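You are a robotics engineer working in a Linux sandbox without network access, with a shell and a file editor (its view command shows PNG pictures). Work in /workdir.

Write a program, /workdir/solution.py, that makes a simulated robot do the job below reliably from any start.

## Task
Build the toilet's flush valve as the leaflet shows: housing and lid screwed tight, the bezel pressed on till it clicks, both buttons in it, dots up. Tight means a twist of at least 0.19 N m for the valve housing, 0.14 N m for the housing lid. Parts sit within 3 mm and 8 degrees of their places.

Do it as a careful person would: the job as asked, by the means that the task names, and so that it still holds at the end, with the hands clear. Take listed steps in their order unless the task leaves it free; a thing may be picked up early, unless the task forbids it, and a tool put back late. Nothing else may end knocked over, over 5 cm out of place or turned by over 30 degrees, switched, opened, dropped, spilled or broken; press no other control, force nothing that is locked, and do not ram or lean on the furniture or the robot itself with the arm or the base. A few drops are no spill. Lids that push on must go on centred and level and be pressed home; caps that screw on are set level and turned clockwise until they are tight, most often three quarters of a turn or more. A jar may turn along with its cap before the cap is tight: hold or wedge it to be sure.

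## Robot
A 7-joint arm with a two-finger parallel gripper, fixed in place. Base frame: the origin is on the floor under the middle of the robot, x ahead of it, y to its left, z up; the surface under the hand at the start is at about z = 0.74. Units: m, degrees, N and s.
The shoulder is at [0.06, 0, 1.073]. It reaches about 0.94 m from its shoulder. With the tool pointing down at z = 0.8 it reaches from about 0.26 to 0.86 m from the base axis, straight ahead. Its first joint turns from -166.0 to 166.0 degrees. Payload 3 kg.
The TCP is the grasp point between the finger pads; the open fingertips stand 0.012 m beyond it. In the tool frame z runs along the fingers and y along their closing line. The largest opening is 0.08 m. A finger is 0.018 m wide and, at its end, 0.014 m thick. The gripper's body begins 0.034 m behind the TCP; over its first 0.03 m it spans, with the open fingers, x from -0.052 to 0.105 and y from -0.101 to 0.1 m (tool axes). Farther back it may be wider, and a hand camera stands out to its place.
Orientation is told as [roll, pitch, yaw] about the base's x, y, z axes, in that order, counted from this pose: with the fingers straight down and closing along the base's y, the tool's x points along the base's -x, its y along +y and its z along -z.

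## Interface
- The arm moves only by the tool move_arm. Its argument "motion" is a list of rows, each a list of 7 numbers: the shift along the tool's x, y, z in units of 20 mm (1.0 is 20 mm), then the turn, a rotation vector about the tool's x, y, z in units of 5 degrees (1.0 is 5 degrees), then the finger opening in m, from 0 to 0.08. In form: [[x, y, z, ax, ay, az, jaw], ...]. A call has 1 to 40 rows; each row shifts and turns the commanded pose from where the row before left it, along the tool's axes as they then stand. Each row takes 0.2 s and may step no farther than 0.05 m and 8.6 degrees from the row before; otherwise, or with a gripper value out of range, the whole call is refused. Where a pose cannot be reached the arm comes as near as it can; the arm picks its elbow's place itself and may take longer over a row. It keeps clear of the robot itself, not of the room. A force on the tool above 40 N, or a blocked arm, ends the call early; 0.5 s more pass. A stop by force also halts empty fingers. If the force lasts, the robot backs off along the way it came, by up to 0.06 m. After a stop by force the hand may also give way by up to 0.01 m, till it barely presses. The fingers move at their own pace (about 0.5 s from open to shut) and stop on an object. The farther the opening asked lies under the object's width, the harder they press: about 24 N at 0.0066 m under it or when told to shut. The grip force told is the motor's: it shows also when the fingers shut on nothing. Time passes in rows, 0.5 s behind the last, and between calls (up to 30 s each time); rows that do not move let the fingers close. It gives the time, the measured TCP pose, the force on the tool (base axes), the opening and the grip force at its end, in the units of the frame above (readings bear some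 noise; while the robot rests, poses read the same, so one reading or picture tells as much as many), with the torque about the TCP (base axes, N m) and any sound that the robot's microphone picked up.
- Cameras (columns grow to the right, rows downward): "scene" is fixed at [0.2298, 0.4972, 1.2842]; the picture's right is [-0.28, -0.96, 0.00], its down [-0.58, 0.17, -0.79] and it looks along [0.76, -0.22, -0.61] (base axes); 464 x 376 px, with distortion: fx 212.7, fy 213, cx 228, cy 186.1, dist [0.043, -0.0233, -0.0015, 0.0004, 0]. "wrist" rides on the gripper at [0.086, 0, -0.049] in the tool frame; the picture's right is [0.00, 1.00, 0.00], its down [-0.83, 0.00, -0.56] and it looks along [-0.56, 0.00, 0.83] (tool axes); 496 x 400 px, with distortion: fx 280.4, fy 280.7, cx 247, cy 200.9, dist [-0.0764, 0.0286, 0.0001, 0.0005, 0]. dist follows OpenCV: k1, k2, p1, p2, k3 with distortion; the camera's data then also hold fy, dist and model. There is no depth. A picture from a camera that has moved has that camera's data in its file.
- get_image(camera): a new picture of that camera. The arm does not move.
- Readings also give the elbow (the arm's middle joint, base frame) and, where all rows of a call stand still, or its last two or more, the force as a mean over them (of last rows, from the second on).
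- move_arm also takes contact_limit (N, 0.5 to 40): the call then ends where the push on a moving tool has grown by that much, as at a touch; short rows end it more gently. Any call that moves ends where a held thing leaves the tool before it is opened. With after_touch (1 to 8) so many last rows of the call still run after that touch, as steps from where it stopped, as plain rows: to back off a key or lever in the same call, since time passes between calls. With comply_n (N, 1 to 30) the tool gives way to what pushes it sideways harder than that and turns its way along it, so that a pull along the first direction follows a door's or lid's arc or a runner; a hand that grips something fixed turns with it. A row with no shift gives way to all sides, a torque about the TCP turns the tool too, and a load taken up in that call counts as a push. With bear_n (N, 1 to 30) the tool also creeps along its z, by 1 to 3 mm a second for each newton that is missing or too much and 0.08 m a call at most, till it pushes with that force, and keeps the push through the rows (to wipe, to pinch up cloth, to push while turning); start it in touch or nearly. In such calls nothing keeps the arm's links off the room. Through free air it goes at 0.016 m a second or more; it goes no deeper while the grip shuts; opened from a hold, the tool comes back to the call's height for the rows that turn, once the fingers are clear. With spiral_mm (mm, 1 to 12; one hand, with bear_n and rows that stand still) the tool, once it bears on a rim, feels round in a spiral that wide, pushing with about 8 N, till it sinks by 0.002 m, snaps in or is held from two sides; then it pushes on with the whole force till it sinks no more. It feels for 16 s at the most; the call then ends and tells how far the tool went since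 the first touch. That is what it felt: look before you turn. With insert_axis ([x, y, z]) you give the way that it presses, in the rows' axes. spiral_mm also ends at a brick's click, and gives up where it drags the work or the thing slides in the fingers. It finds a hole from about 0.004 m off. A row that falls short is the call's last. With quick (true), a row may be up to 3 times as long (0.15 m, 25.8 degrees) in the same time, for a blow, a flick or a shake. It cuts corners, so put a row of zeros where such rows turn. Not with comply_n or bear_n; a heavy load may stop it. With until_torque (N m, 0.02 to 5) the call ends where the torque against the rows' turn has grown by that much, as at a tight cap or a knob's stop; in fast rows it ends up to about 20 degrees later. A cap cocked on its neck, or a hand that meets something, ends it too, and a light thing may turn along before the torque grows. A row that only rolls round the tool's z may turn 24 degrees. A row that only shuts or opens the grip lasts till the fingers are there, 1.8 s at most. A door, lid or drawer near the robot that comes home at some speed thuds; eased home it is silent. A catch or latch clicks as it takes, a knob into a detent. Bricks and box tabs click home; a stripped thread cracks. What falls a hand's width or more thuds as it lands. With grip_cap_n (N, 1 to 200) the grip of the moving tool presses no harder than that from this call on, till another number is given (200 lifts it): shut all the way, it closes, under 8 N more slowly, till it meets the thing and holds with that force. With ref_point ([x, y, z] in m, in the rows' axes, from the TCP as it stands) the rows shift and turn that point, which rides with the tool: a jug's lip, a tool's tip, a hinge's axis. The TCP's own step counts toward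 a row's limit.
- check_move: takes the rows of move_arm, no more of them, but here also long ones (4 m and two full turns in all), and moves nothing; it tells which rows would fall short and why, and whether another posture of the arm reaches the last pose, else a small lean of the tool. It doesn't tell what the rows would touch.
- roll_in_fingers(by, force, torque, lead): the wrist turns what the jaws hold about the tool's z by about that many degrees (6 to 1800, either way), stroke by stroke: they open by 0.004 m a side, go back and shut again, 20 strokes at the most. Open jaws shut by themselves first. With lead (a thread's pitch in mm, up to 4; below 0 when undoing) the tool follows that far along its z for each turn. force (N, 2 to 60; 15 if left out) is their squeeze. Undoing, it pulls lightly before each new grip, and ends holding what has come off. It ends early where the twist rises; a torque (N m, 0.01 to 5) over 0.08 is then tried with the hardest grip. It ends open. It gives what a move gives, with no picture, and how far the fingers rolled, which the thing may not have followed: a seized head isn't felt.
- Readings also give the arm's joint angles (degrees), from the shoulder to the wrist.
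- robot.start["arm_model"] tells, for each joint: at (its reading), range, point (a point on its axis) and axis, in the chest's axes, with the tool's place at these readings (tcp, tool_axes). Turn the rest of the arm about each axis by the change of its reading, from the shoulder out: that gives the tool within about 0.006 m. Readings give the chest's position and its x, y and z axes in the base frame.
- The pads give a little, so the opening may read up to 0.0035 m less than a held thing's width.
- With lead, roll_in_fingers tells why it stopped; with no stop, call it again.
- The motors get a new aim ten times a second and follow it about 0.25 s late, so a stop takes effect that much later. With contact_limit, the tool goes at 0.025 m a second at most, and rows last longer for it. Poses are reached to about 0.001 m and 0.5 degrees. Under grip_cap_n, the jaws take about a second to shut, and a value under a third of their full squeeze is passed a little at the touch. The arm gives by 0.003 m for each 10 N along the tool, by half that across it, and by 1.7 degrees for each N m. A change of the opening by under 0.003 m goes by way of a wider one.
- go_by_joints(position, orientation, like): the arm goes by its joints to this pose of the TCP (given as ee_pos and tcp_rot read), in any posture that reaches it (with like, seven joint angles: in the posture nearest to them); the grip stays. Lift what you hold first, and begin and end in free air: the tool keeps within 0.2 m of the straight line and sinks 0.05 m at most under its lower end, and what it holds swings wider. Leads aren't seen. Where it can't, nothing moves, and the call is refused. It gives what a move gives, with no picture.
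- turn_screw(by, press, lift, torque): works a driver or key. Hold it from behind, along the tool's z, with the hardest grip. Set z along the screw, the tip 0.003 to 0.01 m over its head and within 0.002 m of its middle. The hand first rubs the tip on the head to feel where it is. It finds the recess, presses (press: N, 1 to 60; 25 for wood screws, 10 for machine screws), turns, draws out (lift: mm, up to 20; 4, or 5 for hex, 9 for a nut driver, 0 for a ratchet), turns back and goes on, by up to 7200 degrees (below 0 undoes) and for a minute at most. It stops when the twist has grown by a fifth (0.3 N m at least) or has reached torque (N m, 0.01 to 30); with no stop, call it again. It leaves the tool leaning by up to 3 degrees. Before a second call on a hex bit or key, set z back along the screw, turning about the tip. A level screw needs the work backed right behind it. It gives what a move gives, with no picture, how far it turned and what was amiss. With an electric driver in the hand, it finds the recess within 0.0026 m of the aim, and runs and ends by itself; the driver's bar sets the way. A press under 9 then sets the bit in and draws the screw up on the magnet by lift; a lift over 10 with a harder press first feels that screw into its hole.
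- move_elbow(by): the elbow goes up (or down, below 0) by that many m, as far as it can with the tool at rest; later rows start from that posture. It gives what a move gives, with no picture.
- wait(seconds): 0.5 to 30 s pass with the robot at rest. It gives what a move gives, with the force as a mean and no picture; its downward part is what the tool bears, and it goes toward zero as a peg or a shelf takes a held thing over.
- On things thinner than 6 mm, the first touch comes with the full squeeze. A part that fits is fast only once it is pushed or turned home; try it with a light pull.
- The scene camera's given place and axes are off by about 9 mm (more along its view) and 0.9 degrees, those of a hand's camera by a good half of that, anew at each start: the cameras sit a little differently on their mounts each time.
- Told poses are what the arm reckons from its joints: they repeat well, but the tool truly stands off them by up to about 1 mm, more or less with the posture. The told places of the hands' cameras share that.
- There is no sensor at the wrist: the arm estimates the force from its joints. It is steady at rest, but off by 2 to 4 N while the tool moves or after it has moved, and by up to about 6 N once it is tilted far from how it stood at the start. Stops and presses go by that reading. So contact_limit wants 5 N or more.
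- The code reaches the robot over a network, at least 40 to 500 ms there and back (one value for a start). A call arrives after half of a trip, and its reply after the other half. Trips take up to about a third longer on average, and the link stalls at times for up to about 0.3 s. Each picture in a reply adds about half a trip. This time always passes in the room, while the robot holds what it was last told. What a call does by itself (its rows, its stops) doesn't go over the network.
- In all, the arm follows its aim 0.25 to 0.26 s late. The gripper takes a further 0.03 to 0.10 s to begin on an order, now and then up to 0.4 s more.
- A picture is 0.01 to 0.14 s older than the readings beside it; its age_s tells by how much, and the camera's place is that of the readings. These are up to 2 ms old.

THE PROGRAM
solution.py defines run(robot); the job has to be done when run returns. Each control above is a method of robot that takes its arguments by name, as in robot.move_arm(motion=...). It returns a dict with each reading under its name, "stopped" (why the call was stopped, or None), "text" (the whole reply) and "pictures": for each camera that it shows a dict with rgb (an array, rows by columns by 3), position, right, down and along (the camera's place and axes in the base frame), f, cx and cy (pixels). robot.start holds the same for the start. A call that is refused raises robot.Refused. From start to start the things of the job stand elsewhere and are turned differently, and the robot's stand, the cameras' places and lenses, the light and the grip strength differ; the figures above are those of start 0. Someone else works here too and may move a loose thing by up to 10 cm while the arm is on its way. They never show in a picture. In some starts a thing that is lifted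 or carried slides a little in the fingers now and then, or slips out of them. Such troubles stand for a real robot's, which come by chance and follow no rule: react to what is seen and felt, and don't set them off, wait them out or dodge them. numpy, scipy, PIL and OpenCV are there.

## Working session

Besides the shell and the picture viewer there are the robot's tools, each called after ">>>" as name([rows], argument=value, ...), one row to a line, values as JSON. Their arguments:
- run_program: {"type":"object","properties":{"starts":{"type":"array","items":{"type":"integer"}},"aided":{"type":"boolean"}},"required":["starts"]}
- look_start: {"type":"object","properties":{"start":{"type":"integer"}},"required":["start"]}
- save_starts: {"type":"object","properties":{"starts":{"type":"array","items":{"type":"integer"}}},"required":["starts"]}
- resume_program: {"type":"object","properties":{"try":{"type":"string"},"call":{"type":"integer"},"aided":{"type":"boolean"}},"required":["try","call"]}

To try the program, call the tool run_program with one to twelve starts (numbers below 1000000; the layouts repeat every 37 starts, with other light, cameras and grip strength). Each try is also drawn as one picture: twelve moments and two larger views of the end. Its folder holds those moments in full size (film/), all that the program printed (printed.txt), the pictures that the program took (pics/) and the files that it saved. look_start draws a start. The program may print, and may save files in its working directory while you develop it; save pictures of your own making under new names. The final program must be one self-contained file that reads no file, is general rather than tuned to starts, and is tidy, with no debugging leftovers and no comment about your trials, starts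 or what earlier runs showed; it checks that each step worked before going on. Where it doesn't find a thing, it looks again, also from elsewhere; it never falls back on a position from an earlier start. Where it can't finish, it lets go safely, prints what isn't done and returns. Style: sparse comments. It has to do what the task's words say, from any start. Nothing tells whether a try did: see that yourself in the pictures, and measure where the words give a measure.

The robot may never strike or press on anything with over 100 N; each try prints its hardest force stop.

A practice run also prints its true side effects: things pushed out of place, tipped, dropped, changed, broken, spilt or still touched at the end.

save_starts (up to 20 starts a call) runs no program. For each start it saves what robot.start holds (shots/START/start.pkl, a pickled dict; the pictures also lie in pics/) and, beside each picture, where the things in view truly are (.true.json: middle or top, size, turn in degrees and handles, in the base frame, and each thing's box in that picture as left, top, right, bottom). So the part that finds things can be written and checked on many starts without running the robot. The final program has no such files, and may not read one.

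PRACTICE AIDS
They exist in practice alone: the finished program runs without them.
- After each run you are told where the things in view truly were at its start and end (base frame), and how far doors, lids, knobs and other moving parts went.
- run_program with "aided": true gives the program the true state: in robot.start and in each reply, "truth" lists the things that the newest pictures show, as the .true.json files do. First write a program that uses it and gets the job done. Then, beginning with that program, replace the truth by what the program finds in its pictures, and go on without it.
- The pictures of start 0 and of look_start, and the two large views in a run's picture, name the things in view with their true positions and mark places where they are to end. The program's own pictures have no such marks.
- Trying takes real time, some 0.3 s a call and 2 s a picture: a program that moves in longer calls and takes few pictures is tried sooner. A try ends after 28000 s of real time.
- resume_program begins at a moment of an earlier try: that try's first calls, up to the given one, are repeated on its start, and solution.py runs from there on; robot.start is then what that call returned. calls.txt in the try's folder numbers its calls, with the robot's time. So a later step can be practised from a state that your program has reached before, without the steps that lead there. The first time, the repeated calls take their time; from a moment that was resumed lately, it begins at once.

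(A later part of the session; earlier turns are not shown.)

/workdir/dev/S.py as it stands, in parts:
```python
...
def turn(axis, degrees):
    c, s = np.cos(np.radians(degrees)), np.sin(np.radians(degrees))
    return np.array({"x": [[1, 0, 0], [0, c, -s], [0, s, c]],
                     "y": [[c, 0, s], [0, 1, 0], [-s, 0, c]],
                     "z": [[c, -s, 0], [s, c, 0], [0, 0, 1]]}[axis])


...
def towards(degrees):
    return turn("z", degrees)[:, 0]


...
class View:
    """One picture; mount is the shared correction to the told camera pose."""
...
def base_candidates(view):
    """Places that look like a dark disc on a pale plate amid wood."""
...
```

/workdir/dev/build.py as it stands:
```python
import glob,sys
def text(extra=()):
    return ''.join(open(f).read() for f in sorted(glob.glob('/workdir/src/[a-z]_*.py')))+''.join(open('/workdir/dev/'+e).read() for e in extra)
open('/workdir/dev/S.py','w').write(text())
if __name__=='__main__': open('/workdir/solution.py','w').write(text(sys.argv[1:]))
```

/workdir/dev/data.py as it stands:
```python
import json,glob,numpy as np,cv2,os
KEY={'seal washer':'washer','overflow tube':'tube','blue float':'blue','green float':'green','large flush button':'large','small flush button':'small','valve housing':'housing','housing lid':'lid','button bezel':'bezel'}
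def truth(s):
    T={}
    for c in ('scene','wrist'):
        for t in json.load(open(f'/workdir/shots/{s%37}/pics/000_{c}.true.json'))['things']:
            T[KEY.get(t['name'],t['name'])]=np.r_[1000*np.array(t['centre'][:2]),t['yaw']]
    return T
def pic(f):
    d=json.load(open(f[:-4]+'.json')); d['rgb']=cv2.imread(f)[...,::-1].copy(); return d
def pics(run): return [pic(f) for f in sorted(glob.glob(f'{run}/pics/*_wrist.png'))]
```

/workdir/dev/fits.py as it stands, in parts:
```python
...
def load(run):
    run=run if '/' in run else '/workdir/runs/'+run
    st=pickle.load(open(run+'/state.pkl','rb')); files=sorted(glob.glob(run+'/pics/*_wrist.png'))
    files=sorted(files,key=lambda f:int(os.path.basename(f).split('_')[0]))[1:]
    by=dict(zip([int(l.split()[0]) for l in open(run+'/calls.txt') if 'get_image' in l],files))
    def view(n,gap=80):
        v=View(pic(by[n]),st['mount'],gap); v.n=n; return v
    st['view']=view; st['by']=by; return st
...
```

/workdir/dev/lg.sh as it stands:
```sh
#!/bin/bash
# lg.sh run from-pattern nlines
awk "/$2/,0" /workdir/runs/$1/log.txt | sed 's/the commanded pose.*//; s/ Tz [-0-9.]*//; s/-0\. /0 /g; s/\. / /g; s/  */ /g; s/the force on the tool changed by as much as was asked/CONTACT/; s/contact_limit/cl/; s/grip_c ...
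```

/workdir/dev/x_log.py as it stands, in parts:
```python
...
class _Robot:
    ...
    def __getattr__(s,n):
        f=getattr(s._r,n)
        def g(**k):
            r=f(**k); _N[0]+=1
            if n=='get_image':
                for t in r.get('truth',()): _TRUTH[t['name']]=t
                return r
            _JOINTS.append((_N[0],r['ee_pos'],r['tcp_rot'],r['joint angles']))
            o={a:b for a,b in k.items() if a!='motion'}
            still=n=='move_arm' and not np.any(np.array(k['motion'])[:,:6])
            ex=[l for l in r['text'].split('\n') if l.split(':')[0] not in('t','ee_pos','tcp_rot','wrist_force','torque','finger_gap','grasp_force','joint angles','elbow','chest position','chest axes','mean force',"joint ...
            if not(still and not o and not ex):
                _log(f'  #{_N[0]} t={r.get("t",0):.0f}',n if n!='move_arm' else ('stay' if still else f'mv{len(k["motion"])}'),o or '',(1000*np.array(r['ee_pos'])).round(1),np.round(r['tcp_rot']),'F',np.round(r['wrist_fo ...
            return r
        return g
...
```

View /workdir/runs/021_start12/film.png

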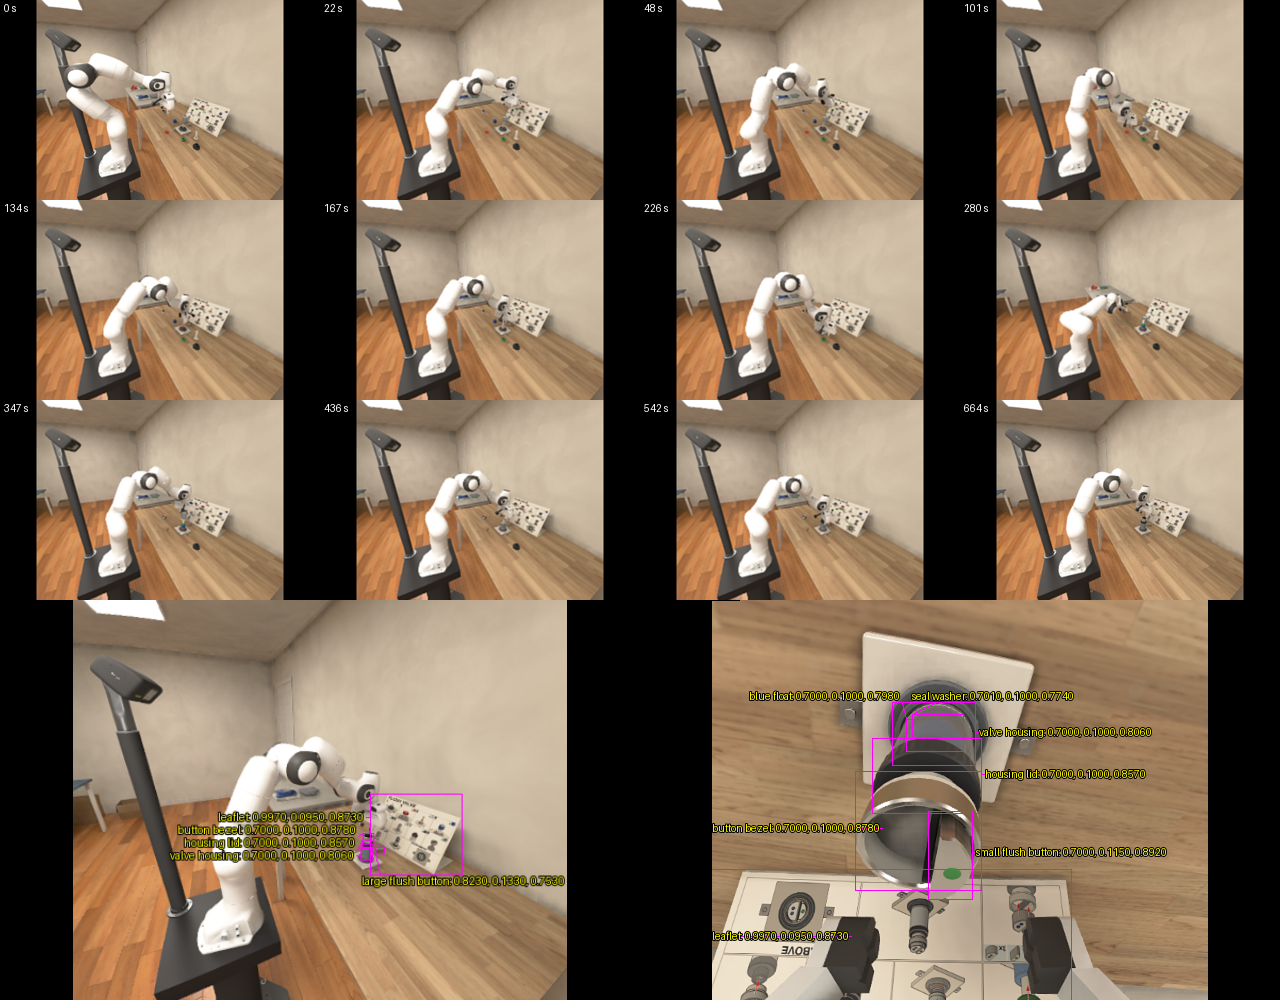

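```bash
cd /workdir/dev; sed -i "s/        f=getattr(s._r,n)/        f=getattr(s._r,n)\n        if n=='Refused': return f/" x_log.py; cat > lay.py <<'E'
import build,pickle,glob,json
from S import *
from data import truth
np.set_printoptions(suppress=True,precision=0,linewidth=200)
L={}
for run in sorted(glob.glob('/workdir/runs/014_*')+glob.glob('/workdir/runs/021_*')+glob.glob('/workdir/runs/018_*')):
    st=pickle.load(open(run+'/state.pkl','rb')); L[int(run.split('start')[1])]=(st['base'][[0,1,5]],st['leaflet'])
for s in range(37):
    T=truth(s); lf=T.get('leaflet')
    if s in L:
        b,l=L[s]; print(s,b,l,lf,None if lf is None else (lf[:2]-l[:2])@turn('z',l[2])[:2,:2])
    else:
        P=pickle.load(open(f'/workdir/shots/{s}/start.pkl','rb'))['pictures']
        sc,xy=max((f for v in (View(P['scene']),View(P['wrist'],gap=80)) for f in base_candidates(v)),key=lambda f:f[0])
        b=np.r_[np.round(xy/50)*50,0]; l=np.r_[lf[:2]-95*towards(lf[2]+90)[:2],lf[2]+90]; L[s]=(b,l); print(s,'*',xy,b,l,round(sc,2),len(T))
pickle.dump(L,open('layouts.pkl','wb'))
E
python3 lay.py
```

```text
Traceback (most recent call last):
  File "/workdir/dev/lay.py", line 15, in <module>
    b=np.r_[np.round(xy/50)*50,0]; l=np.r_[lf[:2]-95*towards(lf[2]+90)[:2],lf[2]+90]; L[s]=(b,l); print(s,'*',xy,b,l,round(sc,2),len(T))
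                                           ~~^^^^
TypeError: 'NoneType' object is not subscriptable
```

```bash
cd /workdir/dev; python3 - <<'E'
from data import truth
print([s for s in range(37) if 'leaflet' in truth(s)])
print({s:9-len([k for k in truth(s) if k in 'washer tube blue green large small housing lid bezel'.split()]) for s in range(37)})
E
ls ../runs | tr '\n' ' '
```

```text
[]
{0: 0, 1: 0, 2: 0, 3: 0, 4: 0, 5: 0, 6: 0, 7: 0, 8: 0, 9: 0, 10: 0, 11: 0, 12: 0, 13: 0, 14: 0, 15: 0, 16: 0, 17: 0, 18: 0, 19: 0, 20: 0, 21: 0, 22: 0, 23: 0, 24: 0, 25: 0, 26: 0, 27: 0, 28: 0, 29: 0, 30: 0, 31: 0, 32: 0, 33: 0, 34: 0, 35: 0, 36: 0}
002_start1 004_start0 005_start0 006_start0 007_start0 008_start0 009_start0 010_start0 011_start1 011_start10 011_start11 011_start15 011_start2 011_start3 011_start4 011_start5 011_start6 011_start7 011_start8 011_start9 012_start3 013_start0 013_start15 013_start23 013_start29 013_start3 013_start6 014_start1 014_start10 014_start11 014_start2 014_start23 014_start29 014_start4 014_start5 014_start6 014_start7 014_start8 014_start9 015_start0 016_start10 016_start3 017_start10 017_start3 018_start10 018_start3 019_start3 020_start3 021_start12 021_start13 021_start14 021_start16 021_start17 021_start18 021_start19 021_start20 021_start21 021_start22 021_start24 021_start25 
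```

```bash
cd /workdir/dev; python3 build.py x_log.py
```

```text
(no output)
```

>>> run_program(starts=[0,15,26,27,28,30,31,32,33,34,35,36])

```text
start 0: the program ran to its end; ended at 838 s after 518 calls; force stops 0; side effects: none; picture: runs/022_start0/film.png
truly, at the start (base frame, m): seal washer middle [0.584, 0.014, 0.744], turned 7.0 degrees; overflow tube middle [0.637, 0.313, 0.784], turned -166.0 degrees; blue float middle [0.546, 0.519, 0.755], turned -157.0 degrees; green float middle [0.557, 0.272, 0.75], turned -138.0 degrees; large flush button middle [0.777, -0.094, 0.753], turned -15.0 degrees; small flush button middle [0.639, 0.376, 0.753], turned -132.0 degrees; valve housing middle [0.778, -0.008, 0.786], turned 154.0 degrees; housing lid middle [0.783, 0.217, 0.757], turned 145.0 degrees; button bezel middle [0.775, 0.363, 0.757], turned 35.0 degrees
truly, at the end (base frame, m): seal washer middle [0.65, 0.15, 0.774], turned 10.0 degrees; blue float middle [0.65, 0.15, 0.798], turned -160.0 degrees; green float middle [0.65, 0.151, 0.823], turned -143.0 degrees; large flush button middle [0.65, 0.141, 0.892], turned -89.0 degrees; small flush button middle [0.65, 0.165, 0.892], turned -90.0 degrees; valve housing middle [0.65, 0.15, 0.806], turned -31.0 degrees; housing lid middle [0.65, 0.15, 0.857], turned 143.0 degrees; button bezel middle [0.65, 0.15, 0.878], turned -90.0 degrees
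#339 the bezel slipped out
#397 the bezel slipped out
The valve is built.

start 15: the program ran to its end; ended at 733 s after 476 calls; force stops 0; side effects: none; picture: runs/022_start15/film.png
truly, at the start (base frame, m): seal washer middle [0.61, 0.576, 0.744], turned 126.0 degrees; overflow tube middle [0.521, 0.497, 0.784], turned -113.0 degrees; blue float middle [0.327, 0.491, 0.755], turned -161.0 degrees; green float middle [0.58, 0.277, 0.75], turned 72.0 degrees; large flush button middle [0.624, 0.41, 0.753], turned -105.0 degrees; small flush button middle [0.454, 0.731, 0.753], turned 0.0 degrees; valve housing middle [0.327, 0.835, 0.786], turned -170.0 degrees; housing lid middle [0.46, 0.41, 0.757], turned -173.0 degrees; button bezel middle [0.211, 0.539, 0.757], turned 79.0 degrees
truly, at the end (base frame, m): seal washer middle [0.424, 0.565, 0.774], turned 76.0 degrees; blue float middle [0.424, 0.566, 0.798], turned -166.0 degrees; green float middle [0.425, 0.566, 0.823], turned 71.0 degrees; large flush button middle [0.432, 0.559, 0.892], turned -45.0 degrees; small flush button middle [0.413, 0.577, 0.892], turned -46.0 degrees; valve housing middle [0.424, 0.566, 0.806], turned -36.0 degrees; housing lid middle [0.424, 0.566, 0.857], turned -171.0 degrees; button bezel middle [0.424, 0.566, 0.878], turned -46.0 degrees
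The valve is built.

start 26: the program ran to its end; ended at 648 s after 444 calls; force stops 0; side effects: none; picture: runs/022_start26/film.png
truly, at the start (base frame, m): seal washer middle [0.578, 0.449, 0.744], turned 51.0 degrees; overflow tube middle [0.597, -0.282, 0.784], turned 25.0 degrees; blue float middle [0.729, 0.198, 0.755], turned -170.0 degrees; green float middle [0.671, -0.095, 0.75], turned -113.0 degrees; large flush button middle [0.802, -0.195, 0.753], turned -60.0 degrees; small flush button middle [0.585, 0.277, 0.753], turned -158.0 degrees; valve housing middle [0.814, 0.441, 0.786], turned 81.0 degrees; housing lid middle [0.566, -0.04, 0.757], turned 63.0 degrees; button bezel middle [0.454, 0.191, 0.757], turned -149.0 degrees
truly, at the end (base frame, m): seal washer middle [0.601, 0.1, 0.774], turned 51.0 degrees; blue float middle [0.6, 0.1, 0.798], turned -167.0 degrees; green float middle [0.6, 0.101, 0.823], turned -113.0 degrees; large flush button middle [0.6, 0.09, 0.892], turned -90.0 degrees; small flush button middle [0.6, 0.116, 0.892], turned -90.0 degrees; valve housing middle [0.6, 0.1, 0.806], turned -139.0 degrees; housing lid middle [0.6, 0.1, 0.857], turned 68.0 degrees; button bezel middle [0.6, 0.1, 0.878], turned -90.0 degrees
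The valve is built.

start 27: the program ran to its end; ended at 596 s after 414 calls; force stops 0; side effects: none; picture: runs/022_start27/film.png
truly, at the start (base frame, m): seal washer middle [0.534, 0.316, 0.744], turned -58.0 degrees; overflow tube middle [0.448, -0.153, 0.784], turned -112.0 degrees; blue float middle [0.713, 0.059, 0.755], turned -71.0 degrees; green float middle [0.571, -0.222, 0.75], turned -79.0 degrees; large flush button middle [0.719, -0.017, 0.753], turned 142.0 degrees; small flush button middle [0.372, 0.117, 0.753], turned 166.0 degrees; valve housing middle [0.489, 0.401, 0.786], turned -156.0 degrees; housing lid middle [0.701, -0.215, 0.757], turned -152.0 degrees; button bezel middle [0.754, 0.281, 0.757], turned 131.0 degrees
truly, at the end (base frame, m): seal washer middle [0.6, 0.001, 0.774], turned -62.0 degrees; blue float middle [0.6, 0.001, 0.798], turned -76.0 degrees; large flush button middle [0.6, -0.01, 0.892], turned -90.0 degrees; small flush button middle [0.6, 0.015, 0.892], turned -90.0 degrees; valve housing middle [0.6, 0.0, 0.806], turned 21.0 degrees; housing lid middle [0.6, 0.0, 0.857], turned -154.0 degrees; button bezel middle [0.6, 0.0, 0.878], turned -90.0 degrees
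The valve is built.

start 28: the program ran to its end; ended at 796 s after 434 calls; force stops 0; side effects: none; picture: runs/022_start28/film.png
truly, at the start (base frame, m): seal washer middle [0.647, -0.103, 0.744], turned 54.0 degrees; overflow tube middle [0.6, -0.245, 0.784], turned 93.0 degrees; blue float middle [0.722, 0.232, 0.755], turned 63.0 degrees; green float middle [0.397, 0.028, 0.75], turned -93.0 degrees; large flush button middle [0.748, 0.005, 0.753], turned -62.0 degrees; small flush button middle [0.437, 0.363, 0.753], turned 45.0 degrees; valve housing middle [0.466, 0.134, 0.786], turned 84.0 degrees; housing lid middle [0.392, -0.11, 0.757], turned 164.0 degrees; button bezel middle [0.739, 0.097, 0.757], turned 52.0 degrees
truly, at the end (base frame, m): seal washer middle [0.6, 0.1, 0.774], turned 63.0 degrees; blue float middle [0.599, 0.1, 0.798], turned 64.0 degrees; green float middle [0.599, 0.1, 0.823], turned -97.0 degrees; large flush button middle [0.6, 0.089, 0.892], turned -90.0 degrees; small flush button middle [0.6, 0.116, 0.892], turned -90.0 degrees; valve housing middle [0.6, 0.1, 0.806], turned -98.0 degrees; housing lid middle [0.6, 0.1, 0.857], turned 163.0 degrees; button bezel middle [0.6, 0.1, 0.878], turned -90.0 degrees
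The valve is built.

start 30: the program ran to its end; ended at 672 s after 462 calls; force stops 0; side effects: none; picture: runs/022_start30/film.png
truly, at the start (base frame, m): seal washer middle [0.655, -0.138, 0.744], turned -67.0 degrees; overflow tube middle [0.737, -0.352, 0.784], turned 178.0 degrees; blue float middle [0.714, -0.056, 0.755], turned 178.0 degrees; green float middle [0.407, -0.369, 0.75], turned -87.0 degrees; large flush button middle [0.347, -0.563, 0.753], turned -175.0 degrees; small flush button middle [0.851, -0.358, 0.753], turned 8.0 degrees; valve housing middle [0.553, -0.243, 0.786], turned 55.0 degrees; housing lid middle [0.637, -0.517, 0.757], turned -71.0 degrees; button bezel middle [0.846, -0.173, 0.757], turned -114.0 degrees
truly, at the end (base frame, m): seal washer middle [0.601, -0.389, 0.774], turned -99.0 degrees; overflow tube middle [0.601, -0.39, 0.822], turned 180.0 degrees; blue float middle [0.601, -0.389, 0.798], turned 178.0 degrees; green float middle [0.601, -0.39, 0.823], turned -86.0 degrees; large flush button middle [0.594, -0.395, 0.892], turned -135.0 degrees; small flush button middle [0.612, -0.378, 0.892], turned -136.0 degrees; valve housing middle [0.601, -0.389, 0.806], turned -125.0 degrees; housing lid middle [0.601, -0.389, 0.857], turned -76.0 degrees; button bezel middle [0.601, -0.389, 0.878], turned -135.0 degrees
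The valve is built.

start 31: the program ran to its end; ended at 820 s after 535 calls; force stops 0; side effects: none; picture: runs/022_start31/film.png
truly, at the start (base frame, m): seal washer middle [0.773, 0.329, 0.744], turned 146.0 degrees; overflow tube middle [0.699, 0.171, 0.784], turned 164.0 degrees; blue float middle [0.561, 0.341, 0.755], turned 47.0 degrees; green float middle [0.642, 0.064, 0.75], turned 18.0 degrees; large flush button middle [0.555, 0.073, 0.753], turned -63.0 degrees; small flush button middle [0.701, 0.285, 0.753], turned 145.0 degrees; valve housing middle [0.455, 0.176, 0.786], turned 13.0 degrees; housing lid middle [0.457, 0.053, 0.757], turned 126.0 degrees; button bezel middle [0.582, 0.467, 0.757], turned -12.0 degrees
truly, at the end (base frame, m): seal washer middle [0.6, 0.2, 0.774], turned 104.0 degrees; blue float middle [0.6, 0.201, 0.798], turned 43.0 degrees; green float middle [0.601, 0.2, 0.823], turned 22.0 degrees; large flush button middle [0.6, 0.19, 0.892], turned -89.0 degrees; small flush button middle [0.6, 0.215, 0.892], turned -90.0 degrees; valve housing middle [0.6, 0.2, 0.806], turned -168.0 degrees; housing lid middle [0.6, 0.2, 0.857], turned 129.0 degrees; button bezel middle [0.6, 0.2, 0.878], turned -90.0 degrees
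#343 the bezel slipped out
The valve is built.

start 32: the program ran to its end; ended at 1731 s after 1016 calls; force stops 0; side effects: none; picture: runs/022_start32/film.png
truly, at the start (base frame, m): seal washer middle [0.436, 0.296, 0.744], turned 99.0 degrees; overflow tube middle [0.558, -0.051, 0.784], turned -176.0 degrees; blue float middle [0.558, 0.244, 0.755], turned 166.0 degrees; green float middle [0.432, -0.087, 0.75], turned 57.0 degrees; large flush button middle [0.595, -0.246, 0.753], turned 42.0 degrees; small flush button middle [0.598, 0.51, 0.753], turned -49.0 degrees; valve housing middle [0.714, 0.292, 0.786], turned -101.0 degrees; housing lid middle [0.455, 0.13, 0.757], turned -38.0 degrees; button bezel middle [0.625, 0.356, 0.757], turned -112.0 degrees
truly, at the end (base frame, m): seal washer middle [0.6, 0.101, 0.774], turned 100.0 degrees; blue float middle [0.6, 0.101, 0.798], turned 169.0 degrees; green float middle [0.599, 0.1, 0.823], turned 60.0 degrees; large flush button middle [0.6, 0.089, 0.892], turned -90.0 degrees; small flush button middle [0.6, 0.115, 0.892], turned -91.0 degrees; valve housing middle [0.6, 0.1, 0.806], turned 76.0 degrees; housing lid middle [0.6, 0.1, 0.857], turned -35.0 degrees; button bezel middle [0.6, 0.1, 0.878], turned -90.0 degrees
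The valve is built.

start 33: the program ran to its end; ended at 760 s after 440 calls; force stops 0; side effects: none; picture: runs/022_start33/film.png
truly, at the start (base frame, m): seal washer middle [0.503, 0.588, 0.744], turned 178.0 degrees; overflow tube middle [0.688, 0.422, 0.784], turned 12.0 degrees; blue float middle [0.579, 0.374, 0.755], turned -159.0 degrees; green float middle [0.723, 0.094, 0.75], turned -111.0 degrees; large flush button middle [0.48, 0.118, 0.753], turned -53.0 degrees; small flush button middle [0.746, 0.535, 0.753], turned 96.0 degrees; valve housing middle [0.593, 0.463, 0.786], turned -76.0 degrees; housing lid middle [0.485, 0.212, 0.757], turned -174.0 degrees; button bezel middle [0.781, 0.401, 0.757], turned 22.0 degrees
truly, at the end (base frame, m): seal washer middle [0.65, 0.25, 0.774], turned 178.0 degrees; blue float middle [0.65, 0.25, 0.798], turned -162.0 degrees; green float middle [0.65, 0.251, 0.823], turned -106.0 degrees; large flush button middle [0.65, 0.24, 0.892], turned -91.0 degrees; small flush button middle [0.65, 0.265, 0.892], turned -89.0 degrees; valve housing middle [0.65, 0.25, 0.806], turned 106.0 degrees; housing lid middle [0.65, 0.25, 0.857], turned -178.0 degrees; button bezel middle [0.65, 0.25, 0.878], turned -90.0 degrees
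The valve is built.

start 34: the program ran to its end; ended at 667 s after 447 calls; force stops 0; side effects: none; picture: runs/022_start34/film.png
truly, at the start (base frame, m): seal washer middle [0.775, -0.011, 0.744], turned 111.0 degrees; overflow tube middle [0.826, 0.211, 0.784], turned 133.0 degrees; blue float middle [0.562, 0.237, 0.755], turned -106.0 degrees; green float middle [0.814, 0.057, 0.75], turned 22.0 degrees; large flush button middle [0.843, -0.019, 0.753], turned 77.0 degrees; small flush button middle [0.797, 0.368, 0.753], turned 104.0 degrees; valve housing middle [0.552, 0.12, 0.786], turned -37.0 degrees; housing lid middle [0.57, -0.111, 0.757], turned -24.0 degrees; button bezel middle [0.714, 0.32, 0.757], turned 162.0 degrees
truly, at the end (base frame, m): seal washer middle [0.7, 0.15, 0.774], turned 124.0 degrees; blue float middle [0.7, 0.15, 0.798], turned -108.0 degrees; green float middle [0.7, 0.15, 0.823], turned 21.0 degrees; large flush button middle [0.701, 0.141, 0.892], turned -90.0 degrees; small flush button middle [0.7, 0.166, 0.892], turned -90.0 degrees; valve housing middle [0.7, 0.15, 0.806], turned 143.0 degrees; housing lid middle [0.7, 0.15, 0.857], turned -28.0 degrees; button bezel middle [0.7, 0.15, 0.878], turned -90.0 degrees
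The valve is built.

start 35: the program ran to its end; ended at 410 s after 237 calls; force stops 0; side effects: none; picture: runs/022_start35/film.png
truly, at the start (base frame, m): seal washer middle [0.549, 0.069, 0.744], turned -178.0 degrees; overflow tube middle [0.534, -0.109, 0.784], turned 118.0 degrees; blue float middle [0.695, 0.276, 0.755], turned -38.0 degrees; green float middle [0.82, 0.038, 0.75], turned 4.0 degrees; large flush button middle [0.696, -0.19, 0.753], turned -55.0 degrees; small flush button middle [0.77, 0.209, 0.753], turned -78.0 degrees; valve housing middle [0.842, 0.159, 0.786], turned 75.0 degrees; housing lid middle [0.904, -0.227, 0.757], turned 156.0 degrees; button bezel middle [0.593, 0.273, 0.757], turned 173.0 degrees
truly, at the end (base frame, m): seal washer middle [0.7, 0.05, 0.774], turned 178.0 degrees; overflow tube middle [0.7, 0.05, 0.822], turned 117.0 degrees; blue float middle [0.7, 0.05, 0.798], turned -37.0 degrees; green float middle [0.893, 0.044, 0.75], turned 3.0 degrees; large flush button middle [0.696, -0.19, 0.753], turned -55.0 degrees; small flush button middle [0.77, 0.209, 0.753], turned -78.0 degrees; valve housing middle [0.842, 0.159, 0.786], turned 75.0 degrees; housing lid middle [0.904, -0.227, 0.757], turned 156.0 degrees; button bezel middle [0.593, 0.273, 0.757], turned 173.0 degrees
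#236 the green is not to be found
Stopped: the green is not to be found. Not fitted: green, housing, lid, bezel, small, large.

start 36: the program ran to its end; ended at 659 s after 451 calls; force stops 0; side effects: none; picture: runs/022_start36/film.png
truly, at the start (base frame, m): seal washer middle [0.728, 0.326, 0.744], turned -140.0 degrees; overflow tube middle [0.598, 0.014, 0.784], turned -59.0 degrees; blue float middle [0.556, 0.477, 0.755], turned 172.0 degrees; green float middle [0.507, -0.05, 0.75], turned -41.0 degrees; large flush button middle [0.48, 0.221, 0.753], turned 66.0 degrees; small flush button middle [0.696, 0.584, 0.753], turned -140.0 degrees; valve housing middle [0.685, -0.031, 0.786], turned -19.0 degrees; housing lid middle [0.606, 0.349, 0.757], turned 62.0 degrees; button bezel middle [0.582, 0.557, 0.757], turned -121.0 degrees
truly, at the end (base frame, m): seal washer middle [0.6, 0.2, 0.774], turned -135.0 degrees; blue float middle [0.6, 0.201, 0.798], turned 169.0 degrees; green float middle [0.601, 0.2, 0.823], turned -44.0 degrees; large flush button middle [0.6, 0.189, 0.892], turned -90.0 degrees; small flush button middle [0.6, 0.215, 0.892], turned -90.0 degrees; valve housing middle [0.6, 0.2, 0.806], turned 164.0 degrees; housing lid middle [0.6, 0.2, 0.857], turned 60.0 degrees; button bezel middle [0.6, 0.2, 0.878], turned -89.0 degrees
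The valve is built.
```

```bash
cd /workdir; grep "base \[" runs/022_start35/log.txt; dev/lg.sh 022_start35 "> add green" 75 150; grep -n "^>\|grasp\|base \[\|made\|leads\|studied" runs/022_start32/log.txt | cut -c1-130 | sed -n '45,135p'
```

```text
    base [700.11  49.06 740.36  -0.    -0.    -0.07] leaflet [928.    96.     6.97] mount [ 4.77  2.39 -3.87  0.16  0.2  -0.04] cpu 53.243551005
> add green 
> tidy_up 
> put_on green 
> pick green 
 grasp 3 [820 37 759 43 0.] True [ 0 0 -43.]
 #134 t=210 stay {'cap': 200} [699.6 49.6 901.4] [ 0 0 -46.] F [ 0 0 1.] gap 55.2 0.1 
 #135 t=214 mv15 [819.7 37.7 824.6] [0 0 43.] F [1 1 1.] gap 55.2 0.0 
 noticed green[819.9 37.4 0 ]
 #138 t=216 mv1 [819.6 38.1 814.1] [ 0 0 43.] F [ 1 -1 0.] gap 55.2 0.2 
 #139 t=219 mv2 {'cl': 12} [819.6 38.2 759.2] [ 0 0 43.] F [1 2 2.] gap 55.2 0.1 
 fit@close_on #141 ['green'] d [ 3.79 0.45 0 0 0 0 ] q=0.05
 #142 t=221 stay {'cap': 200} [819.6 38.2 759.2] [ 0 0 43.] F [3 2 2.] gap 55.2 0.1 
 #143 t=222 mv2 [818.7 38 823.5] [0 0 43.] F [0 0 2.] gap 55.2 0.0 
> study green 
 #144 t=227 mv20 [815.5 99.7 899.4] [ 0 -5 -87.] F [1 1 1.] gap 55.2 0.1 
 #147 t=232 mv14 [758.4 34.6 898.6] [ 0 -5 3.] F [1 0 1.] gap 55.2 0.0 
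 #150 t=236 mv14 [822.4 -24.1 900.2] [ 0 -5 93.] F [ 1 -1 1.] gap 55.2 0.0 
 #153 t=242 mv16 [858 39.7 997 ] [ 0 15 -177.] F [2 1 0.] gap 55.2 0.0 
 leads [893 43.]
 made out q=0.07 [821 34 760.] [176 90 -0.]
 studied green False truth []
> search green 
 #156 t=249 mv14 [ 819.9 19.1 1033.8] [ 0 22 93.] F [0 0 1.] gap 55.2 0.1 
 #159 t=253 mv14 [ 837.8 38.2 1033.2] [ 0 22 -177.] F [2 2 2.] gap 55.2 0.1 
 noticed housing[842.5 158.4 0 ] lid[ 904.9 -228 0 ] small[770.8 208.6 280.9] large[ 696.5 -191.3 303.8]
 leads [894 44.]
 noticed green[892.9 42.8 0 ]
 made out q=0.51 [893 43 750.] [0 0 0.]
> study green 
 #162 t=268 mv28 [831 39.6 900.1] [0 -5 3.] F [1 1 3.] gap 55.2 0.1 
 leads [894 43.]
 studied green False truth []
> inspect green 
 #165 t=271 mv5 [699.6 50.1 900.9] [ 0 0 3.] F [2 1 2.] gap 55.2 0.0 
 #168 t=276 mv15 [700.1 49.6 901.5] [ 0 0 103.] F [1 0 1.] gap 55.2 0.2 
 fit@inspect #170 ['green'] d [ 0.07 -0.02 -1.37 0 0 0 ] q=0.15
 fit@inspect #170 ['green'] d [ 0.14 0.12 -1.64 0 0 0 ] q=0.10
 fit@inspect #170 ['green'] d [-0.09 0.05 -6.1 0 0 0 ] q=0.11
 #171 t=281 mv13 [ 424.8 308.5 1033.6] [ 0 20 81.] F [1 1 1.] gap 55.2 0.0 
 #174 t=285 mv12 [ 527.8 36.3 1031.9] [0 20 4.] F [2 0 2.] gap 55.2 0.0 
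 #177 t=290 mv12 [ 466.7 -248.5 1032.1] [ 0 20 -72.] F [ 3 0 2.] gap 55.2 0.1 
 #180 t=293 mv8 [ 673.9 -293.9 1025.2] [ 0 12 -26.] F [ 2 0 2.] gap 55.2 0.2 
 #183 t=297 mv11 [ 738.3 52.7 1025.5] [ 0 12 5.] F [ 1 0 2.] gap 55.2 0.1 
 #186 t=302 mv11 [ 621.7 385.1 1025 ] [0 12 34.] F [0 -1 0.] gap 55.2 0.0 
 #189 t=308 mv25 [ 698.9 437.3 1034.1] [ 0 25 -146.] F [ 0 0 1.] gap 55.2 0.1 
 #192 t=313 mv12 [ 830.3 59.5 1033.3] [ 0 25 -175.] F [2 1 2.] gap 55.2 0.1 
 #195 t=317 mv12 [ 756.3 -333.9 1034.8] [ 0 25 154.] F [2 1 2.] gap 55.2 0.0 
 noticed housing[842.4 158.5 0 ] lid[ 904.4 -228.3 0 ] bezel[593.1 272.2 173.4] small[770.8 208.3 282 ] large[ 696.4 -191 304.7]
 leads [892 43.]
 noticed green[893.1 42.9 0 ]
 made out q=0.58 [893 43 750.] [0 0 0.]
> study green 
 #198 t=343 mv25 [832 40.2 899.9] [0 -5 3.] F [2 0 2.] gap 55.2 0.1 
 leads [894 43.]
 studied green False truth []
 #201 t=349 mv22 [ 196 -389.6 1021 ] [ 0 22 -71.] F [2 1 2.] gap 55.2 0.0 
 #204 t=353 mv7 [ 348.7 -294.1 1023.1] [ 0 22 -46.] F [-1 -1 2.] gap 55.2 0.0 
 #207 t=356 mv7 [ 457.2 -110 1023.9] [ 0 22 -16.] F [ 1 -1 2.] gap 55.2 0.1 
 #210 t=360 mv9 [ 436 171.5 1024.5] [ 0 22 25.] F [ 0 -1 3.] gap 55.2 0.1 
 #213 t=363 mv7 [ 299.9 336.4 1023.6] [ 0 22 54.] F [-1 0 2.] gap 55.2 0.0 
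 #216 t=366 mv7 [ 135.2 405.5 1024 ] [ 0 22 80.] F [1 0 1.] gap 55.2 0.0 
 #219 t=371 mv12 [ 360.9 588.7 1024.7] [ 0 22 154.] F [1 1 2.] gap 55.2 0.1 
 #222 t=375 mv9 [ 581.4 407.2 1024.2] [ 0 22 130.] F [ 1 0 0.] gap 55.2 0.2 
 #225 t=378 mv8 [ 698.5 170.4 1024.8] [ 0 22 106.] F [0 1 1.] gap 55.2 0.0 
 #228 t=382 mv9 [ 712.3 -103.9 1023.4] [ 0 22 83.] F [0 1 2.] gap 55.2 0.2 
 #231 t=386 mv8 [ 618.1 -350.2 1022.4] [ 0 22 59.] F [ 1 0 0.] gap 55.2 0.2 
 #234 t=389 mv9 [ 418.8 -553.5 1023.1] [0 22 35.] F [0 0 0.] gap 55.2 0.1 
 noticed housing[842.5 158.5 0 ] lid[ 904.6 -228.1 0 ] bezel[593 271.9 173.2] small[770.6 207.8 281.9] large[ 696.7 -191.3 303.6]
 leads [894 43.]
 noticed green[893 43 0.]
!! trouble the green is not to be found
> withdraw 
 #237 t=410 mv17 [ 510.9 35.7 1069.3] [0 0 4.] F [0 -2 2.] gap 55.2 0.0 
end cpu 105.514410554
224:> screw housing 
312:> inspect housing 
315:> tidy_up 
316:> put_on housing 
317:    grasp 1 [454. 130. 755.  28.   0.] True [  0.   0. -28.]
318:    grasp 0 [624. 357. 773.  62.   0.] True [  0.   0. 186.]
319:    grasp 0 [ 589. -251.  771.   41.    0.] True [0. 0. 0.]
322:> screw housing 
393:> inspect housing 
397:> add lid 
398:> tidy_up 
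399:> put_on lid 
400:> pick lid 
401:    grasp 1 [454. 130. 755.  28.   0.] True [  0.   0. -28.]
413:> insert lid 
426:> screw lid 
513:> inspect lid 
517:> tidy_up 
518:> put_on lid 
521:> screw lid 
608:> inspect lid 
612:> tidy_up 
613:> put_on lid 
616:> screw lid 
709:> inspect lid 
713:> tidy_up 
714:> put_on lid 
717:> screw lid 
802:> inspect lid 
806:> add bezel 
807:> tidy_up 
808:> put_on bezel 
809:> pick bezel 
810:    grasp 0 [624. 357. 773.  62.   0.] True [  0.   0. 186.]
822:> insert bezel 
842:> inspect bezel 
846:> add small 
847:> tidy_up 
848:> put_on small 
849:> pick small 
850:> search small 
855:    leads [434. 415.] [328. 333.] [336. 421.]
857:> inspect small 
874:    leads [ 300. -213.] [599. 510.] [ 303. -166.]
876:    made out q=0.21 [598. 511. 755.] [  0.   0. 307.]
877:> study small 
882:    leads [599. 510.]
883:    made out q=0.38 [598. 511. 755.] [  0.   0. 311.]
884:    studied small True (array([597.7, 510.9, 754.5]), array([  0.,   0., 311.])) truth []
885:    grasp 0 [601. 507. 771. -49.   0.] True [  0.   0. 360.]
897:> insert small 
912:> inspect small 
916:> add large 
917:> tidy_up 
918:> put_on large 
919:> pick large 
920:    grasp 0 [ 589. -251.  771.   42.    0.] True [0. 0. 0.]
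932:> insert large 
958:> inspect large 
962:> withdraw 
```

```bash
cd /workdir; grep "base \[" runs/022_start32/log.txt; sed -n '205,316p' runs/022_start32/log.txt | sed 's/the commanded pose.*//; s/F \[[^]]*\]//; s/  */ /g' | cut -c1-140 | head -60; sed -n '513,516p;608,611p' runs/022_start32/log.txt | cut -c1-150; for r in runs/02[12]_*; do echo -n "$(basename $r) "; grep -c "cap_n': 13" $r/log.txt | tr '\n' ' '; grep -m1 "base \[" $r/log.txt | awk '{printf "%s ",$0}' | cut -c5-60| tr '\n' ' '; grep -m3 "stay {'grip_cap_n': 200}" $r/log.txt | sed -n 2p | awk '{print $NF}'; done
```

```text
    base [599.42 100.53 741.52   0.    -0.    -0.03] leaflet [840.   132.     5.31] mount [ 5.34 -1.69 -2.12 -0.15 -0.11 -0.38] cpu 52.180477558
 #201 t=308 mv2 [713.5 292.1 841.9] [ 0. -0. 54.] Tz -0.38 gap 54.9 41.9 
> insert housing 
 #202 t=312 mv15 [600.6 100.4 970.2] [ 0. -0. 50.] Tz -0.28 gap 54.9 41.6 
 fit@look_at_hold #204 ['housing'] d [ 0.1 0.17 -0.02 -0. -0.06 0. ] q=0.21
 fit@slid #204 ['housing'] d [ 0.65 0.76 -0.2 0. -0.46 -0. ] q=0.25
 fit@slid #204 ['housing'] d [ 0.74 0.88 1.78 0. -0.54 -0. ] q=0.25
 fit@line_up #204 ['base'] d [ 0.17 0.39 0. 0. -0. 0. ] q=0.37
 #205 t=315 mv2 [601. 100.4 958. ] [-0. -0. 50.] Tz -0.06 gap 54.9 42.1 
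 fit@look_at_hold #207 ['housing'] d [ 0.08 0.11 -0.02 -0. -0.07 -0. ] q=0.25
 fit@slid #207 ['housing'] d [ 0.48 0.53 -0.14 -0. -0.36 -0. ] q=0.27
 fit@slid #207 ['housing'] d [ 0.96 1. 1.69 -0. -0.62 -0. ] q=0.28
 fit@line_up #207 ['base'] d [ 0.16 0.14 0. -0. -0. -0. ] q=0.36
 #208 t=317 mv1 [600.5 100.7 957.1] [-0. -0. 50.] Tz -0.26 gap 54.9 41.9 
 fit@look_at_hold #210 ['housing'] d [ 0.1 0.13 -0.02 0. -0.08 -0. ] q=0.26
 fit@slid #210 ['housing'] d [ 0.46 0.53 -0.12 -0. -0.36 -0. ] q=0.28
 fit@slid #210 ['housing'] d [ 0.93 0.98 1.73 -0. -0.61 -0. ] q=0.28
 fit@line_up #210 ['base'] d [ 0.32 0.44 0. -0. -0. -0. ] q=0.38
 #211 t=319 mv1 [600.6 100.4 956.9] [ 0. 0. 50.] Tz -0.08 gap 54.9 42.3 
 #212 t=325 mv16 {'contact_limit': 12} [600.7 100.4 847.6] [ 0. -0. 50.] Tz -0.31 gap 54.9 41.8 
> screw housing 
 #213 t=327 stay {'grip_cap_n': 200} [600.7 100.4 847.6] [ 0. -0. 50.] Tz -0.36 gap 67.9 0.2 
 #216 t=332 mv20 [599.8 99.8 841.5] [ -0. 0. -164.] Tz -0.23 gap 67.9 0.0 
 #217 t=336 stay {'grip_cap_n': 13} [599.9 99.8 841.5] [ -0. 0. -164.] Tz -0.31 gap 55.6 9.8 
 #218 t=342 mv27 {'until_torque': 0.3} [600.2 99.9 839.1] [ 0. 0. -14.] Tz -0.23 gap 55.6 12.7 
 #219 t=344 stay {'grip_cap_n': 22} [600.2 99.9 839.1] [ 0. 0. -14.] Tz -0.28 gap 55.3 20.2 
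 #220 t=345 mv1 [600.1 99.9 839. ] [ 0. 0. -20.] Tz -0.23 gap 55.3 20.5 
 #221 t=346 mv1 [600.1 99.9 839. ] [ 0. 0. -27.] Tz -0.25 gap 55.3 20.7 
 #222 t=347 mv1 [600.1 99.9 838.9] [ 0. 0. -32.] Tz -0.16 gap 55.3 21.1 
 #223 t=348 mv1 [600.1 99.8 838.8] [ 0. 0. -38.] Tz -0.12 gap 55.3 20.4 
 #224 t=349 stay {'grip_cap_n': 200} [599.4 100.3 838.8] [ 0. 0. -38.] Tz -0.36 gap 68.3 0.1 
 #227 t=357 mv31 [600.1 100.1 841.4] [ 0. -0. -164.] Tz -0.29 gap 68.3 0.2 
 #228 t=360 stay {'grip_cap_n': 13} [600.6 99.9 841.5] [ 0. -0. -164.] Tz -0.37 gap 55.3 11.7 
 #229 t=366 mv27 {'until_torque': 0.3} [599.6 100.3 839.5] [ -0. 0. -15.] Tz -0.25 gap 55.3 12.8 
 #230 t=368 stay {'grip_cap_n': 22} [599.6 100.3 839.5] [ -0. 0. -14.] Tz -0.25 gap 55.3 20.3 
 #231 t=369 mv1 [599.6 100.3 839.4] [ -0. 0. -21.] Tz -0.2 gap 55.3 20.3 
 #232 t=370 mv1 [599.6 100.4 839.3] [ -0. 0. -26.] Tz -0.22 gap 55.3 19.7 
 #233 t=372 mv1 [599.6 100.3 839.3] [ -0. 0. -32.] Tz -0.24 gap 55.3 20.0 
 #234 t=373 mv1 [599.6 100.4 839.2] [ -0. 0. -38.] Tz -0.16 gap 55.3 20.2 
 #235 t=376 stay {'grip_cap_n': 200} [599.6 100.4 837. ] [ -0. 0. -38.] Tz -0.25 gap 68.3 0.0 
 #238 t=384 mv31 [600.9 100.7 845.5] [ 0. 0. -164.] Tz -0.26 gap 68.3 0.0 
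 #239 t=387 stay {'grip_cap_n': 13} [600.8 100.3 845.3] [ 0. 0. -164.] Tz -0.23 gap 55.6 10.5 
 #240 t=394 mv27 {'until_torque': 0.3} [601. 99.9 845.6] [ -0. 0. -14.] Tz -0.04 gap 55.6 14.1 
 #241 t=396 stay {'grip_cap_n': 22} [601. 99.9 845.6] [ -0. 0. -14.] Tz -0.06 gap 55.6 20.5 
 #242 t=397 mv1 [601. 99.8 845.7] [ -0. 0. -20.] Tz -0.05 gap 55.3 19.8 
 #243 t=398 mv1 [601.1 99.7 845.7] [ 0. 0. -26.] Tz -0.04 gap 54.6 20.1 
 #244 t=400 mv1 [600. 99.8 846. ] [ 0. 0. -32.] Tz 0.25 gap 55.3 22.8 
 #245 t=400 mv1 [600.3 99.6 845.9] [ 0. 0. -38.] Tz 0.15 gap 55.6 23.2 
 #246 t=402 stay {'grip_cap_n': 200} [600.3 99.6 845.8] [ 0. 0. -38.] Tz -0.38 gap 68.3 0.0 
 #249 t=410 mv31 [599.5 101. 841. ] [ 0. -0. -165.] Tz -0.35 gap 68.3 0.2 
 #250 t=413 stay {'grip_cap_n': 13} [599.8 99.9 841.3] [ 0. -0. -165.] Tz -0.13 gap 55.3 11.8 
 #251 t=422 mv27 {'until_torque': 0.3} [600.2 100. 841.2] [ -0. -0. -14.] Tz 0.05 gap 55.6 15.5 
 #252 t=424 stay {'grip_cap_n': 22} [600.1 100. 841.2] [ -0. -0. -14.] Tz -0.07 gap 55.6 20.6 
 #253 t=425 mv1 [599.8 100.1 841.2] [ 0. -0. -21.] Tz -0.06 gap 55.3 19.3 
 #254 t=427 mv1 [600.1 100. 841.3] [ 0. -0. -26.] Tz 0.38 gap 54.6 20.1 
 #255 t=428 mv1 [599.5 100.4 841.4] [ 0. -0. -32.] Tz 0.3 gap 55.3 22.5 
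 #256 t=429 mv1 [599.4 100.5 841.2] [ 0. -0. -38.] Tz 0.02 gap 55.6 23.4 
 #257 t=430 mv1 [599.7 100.4 841.3] [ 0. -0. -44.] Tz 0.22 gap 54.9 21.6 
 #258 t=430 mv1 [600.1 100.1 841.2] [ 0. -0. -50.] Tz 0.31 gap 54.9 21.6 
 #259 t=432 mv1 [599.9 100.3 841.2] [ 0. -0. -56.] Tz 0.12 gap 55.6 23.0 
 #260 t=432 mv1 [599.9 100.4 841.3] [ 0. -0. -62.] Tz 0.06 gap 55.6 23.2 
> inspect lid 
  #531 t=944 mv3  [600.1 100.3 910.2] [  0.  -0. -24.] F [-0.  1. -1.] Tz -0.2 gap 71.4 0.0 
  #534 t=949 mv15  [599.8 100.2 910.3] [-0.  0. 76.] F [-2.  1. -2.] Tz -0.33 gap 71.4 0.0 
    fit@inspect #536 ['lid'] d [ 0.07  0.31 -0.01  0.    0.    0.  ] q=0.47
> inspect lid 
  #639 t=1130 mv3  [600.7  99.1 910.1] [  0.  -0. 127.] F [-0. -1. -2.] Tz -0.23 gap 71.7 0.1 
  #642 t=1135 mv15  [599.4 100.9 910.9] [-0. -0. 26.] F [ 0. -2. -0.] Tz -0.15 gap 71.7 0.2 
    fit@inspect #644 ['lid'] d [-0.4  -0.08  0.19  0.    0.    0.  ] q=0.45
021_start12 7 base [699.51 100.91 740.83   0.    -0.     0.01] leaflet 28.6
021_start13 7 base [600.04 249.47 740.34  -0.    -0.    -0.04] leaflet 44.3
021_start14 7 base [649.81  99.85 741.16   0.     0.     0.12] leaflet 43.3
021_start16 8 base [699.84 200.06 740.66   0.     0.    -0.  ] leaflet 21.1
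021_start17 7 base [599.76 200.73 740.53   0.    -0.    -0.08] leaflet 25.5
021_start18 7 base [599.5  250.   740.82  -0.     0.    -0.05] leaflet 37.1
021_start19 7 base [600.65  50.43 740.24  -0.    -0.    -0.1 ] leaflet 25.9
021_start20 5 base [600.32 199.84 740.02  -0.    -0.    -0.02] leaflet 20.0
021_start21 7 base [599.13  99.88 740.7    0.     0.     0.05] leaflet 22.2
021_start22 6 base [700.49 200.69 741.95   0.    -0.    -0.18] leaflet 37.0
021_start24 0 base [699.64  48.85 741.17   0.     0.    -0.43] leaflet 021_start25 7 base [ 600.66 -100.34  738.     -0.     -0.      0.06] l 21.7
022_start0 6 base [649.01 149.97 740.98  -0.    -0.    -0.18] leaflet 23.6
022_start15 7 base [424.99 565.71 739.71  -0.     0.    44.97] leaflet 28.7
022_start26 7 base [600.16  99.11 740.26   0.    -0.    -0.07] leaflet 29.6
022_start27 6 base [600.16   0.79 741.61  -0.    -0.    -0.  ] leaflet 33.3
022_start28 7 base [599.01  99.96 741.92   0.     0.     0.2 ] leaflet 37.9
022_start30 7 base [ 600.97 -389.53  741.4     0.     -0.    -45.05] l 34.7
022_start31 7 base [599.91 198.88 740.76   0.     0.    -0.24] leaflet 41.0
022_start32 40 base [599.42 100.53 741.52   0.    -0.    -0.03] leaflet 0.0
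022_start33 7 base [649.86 249.75 740.63   0.    -0.    -0.12] leaflet 26.3
022_start34 7 base [700.51 148.51 740.84  -0.    -0.     0.01] leaflet 32.1
022_start35 0 base [700.11  49.06 740.36  -0.    -0.    -0.07] leaflet 32.3
022_start36 7 base [600.04 199.66 740.33   0.     0.    -0.1 ] leaflet 31.9
```

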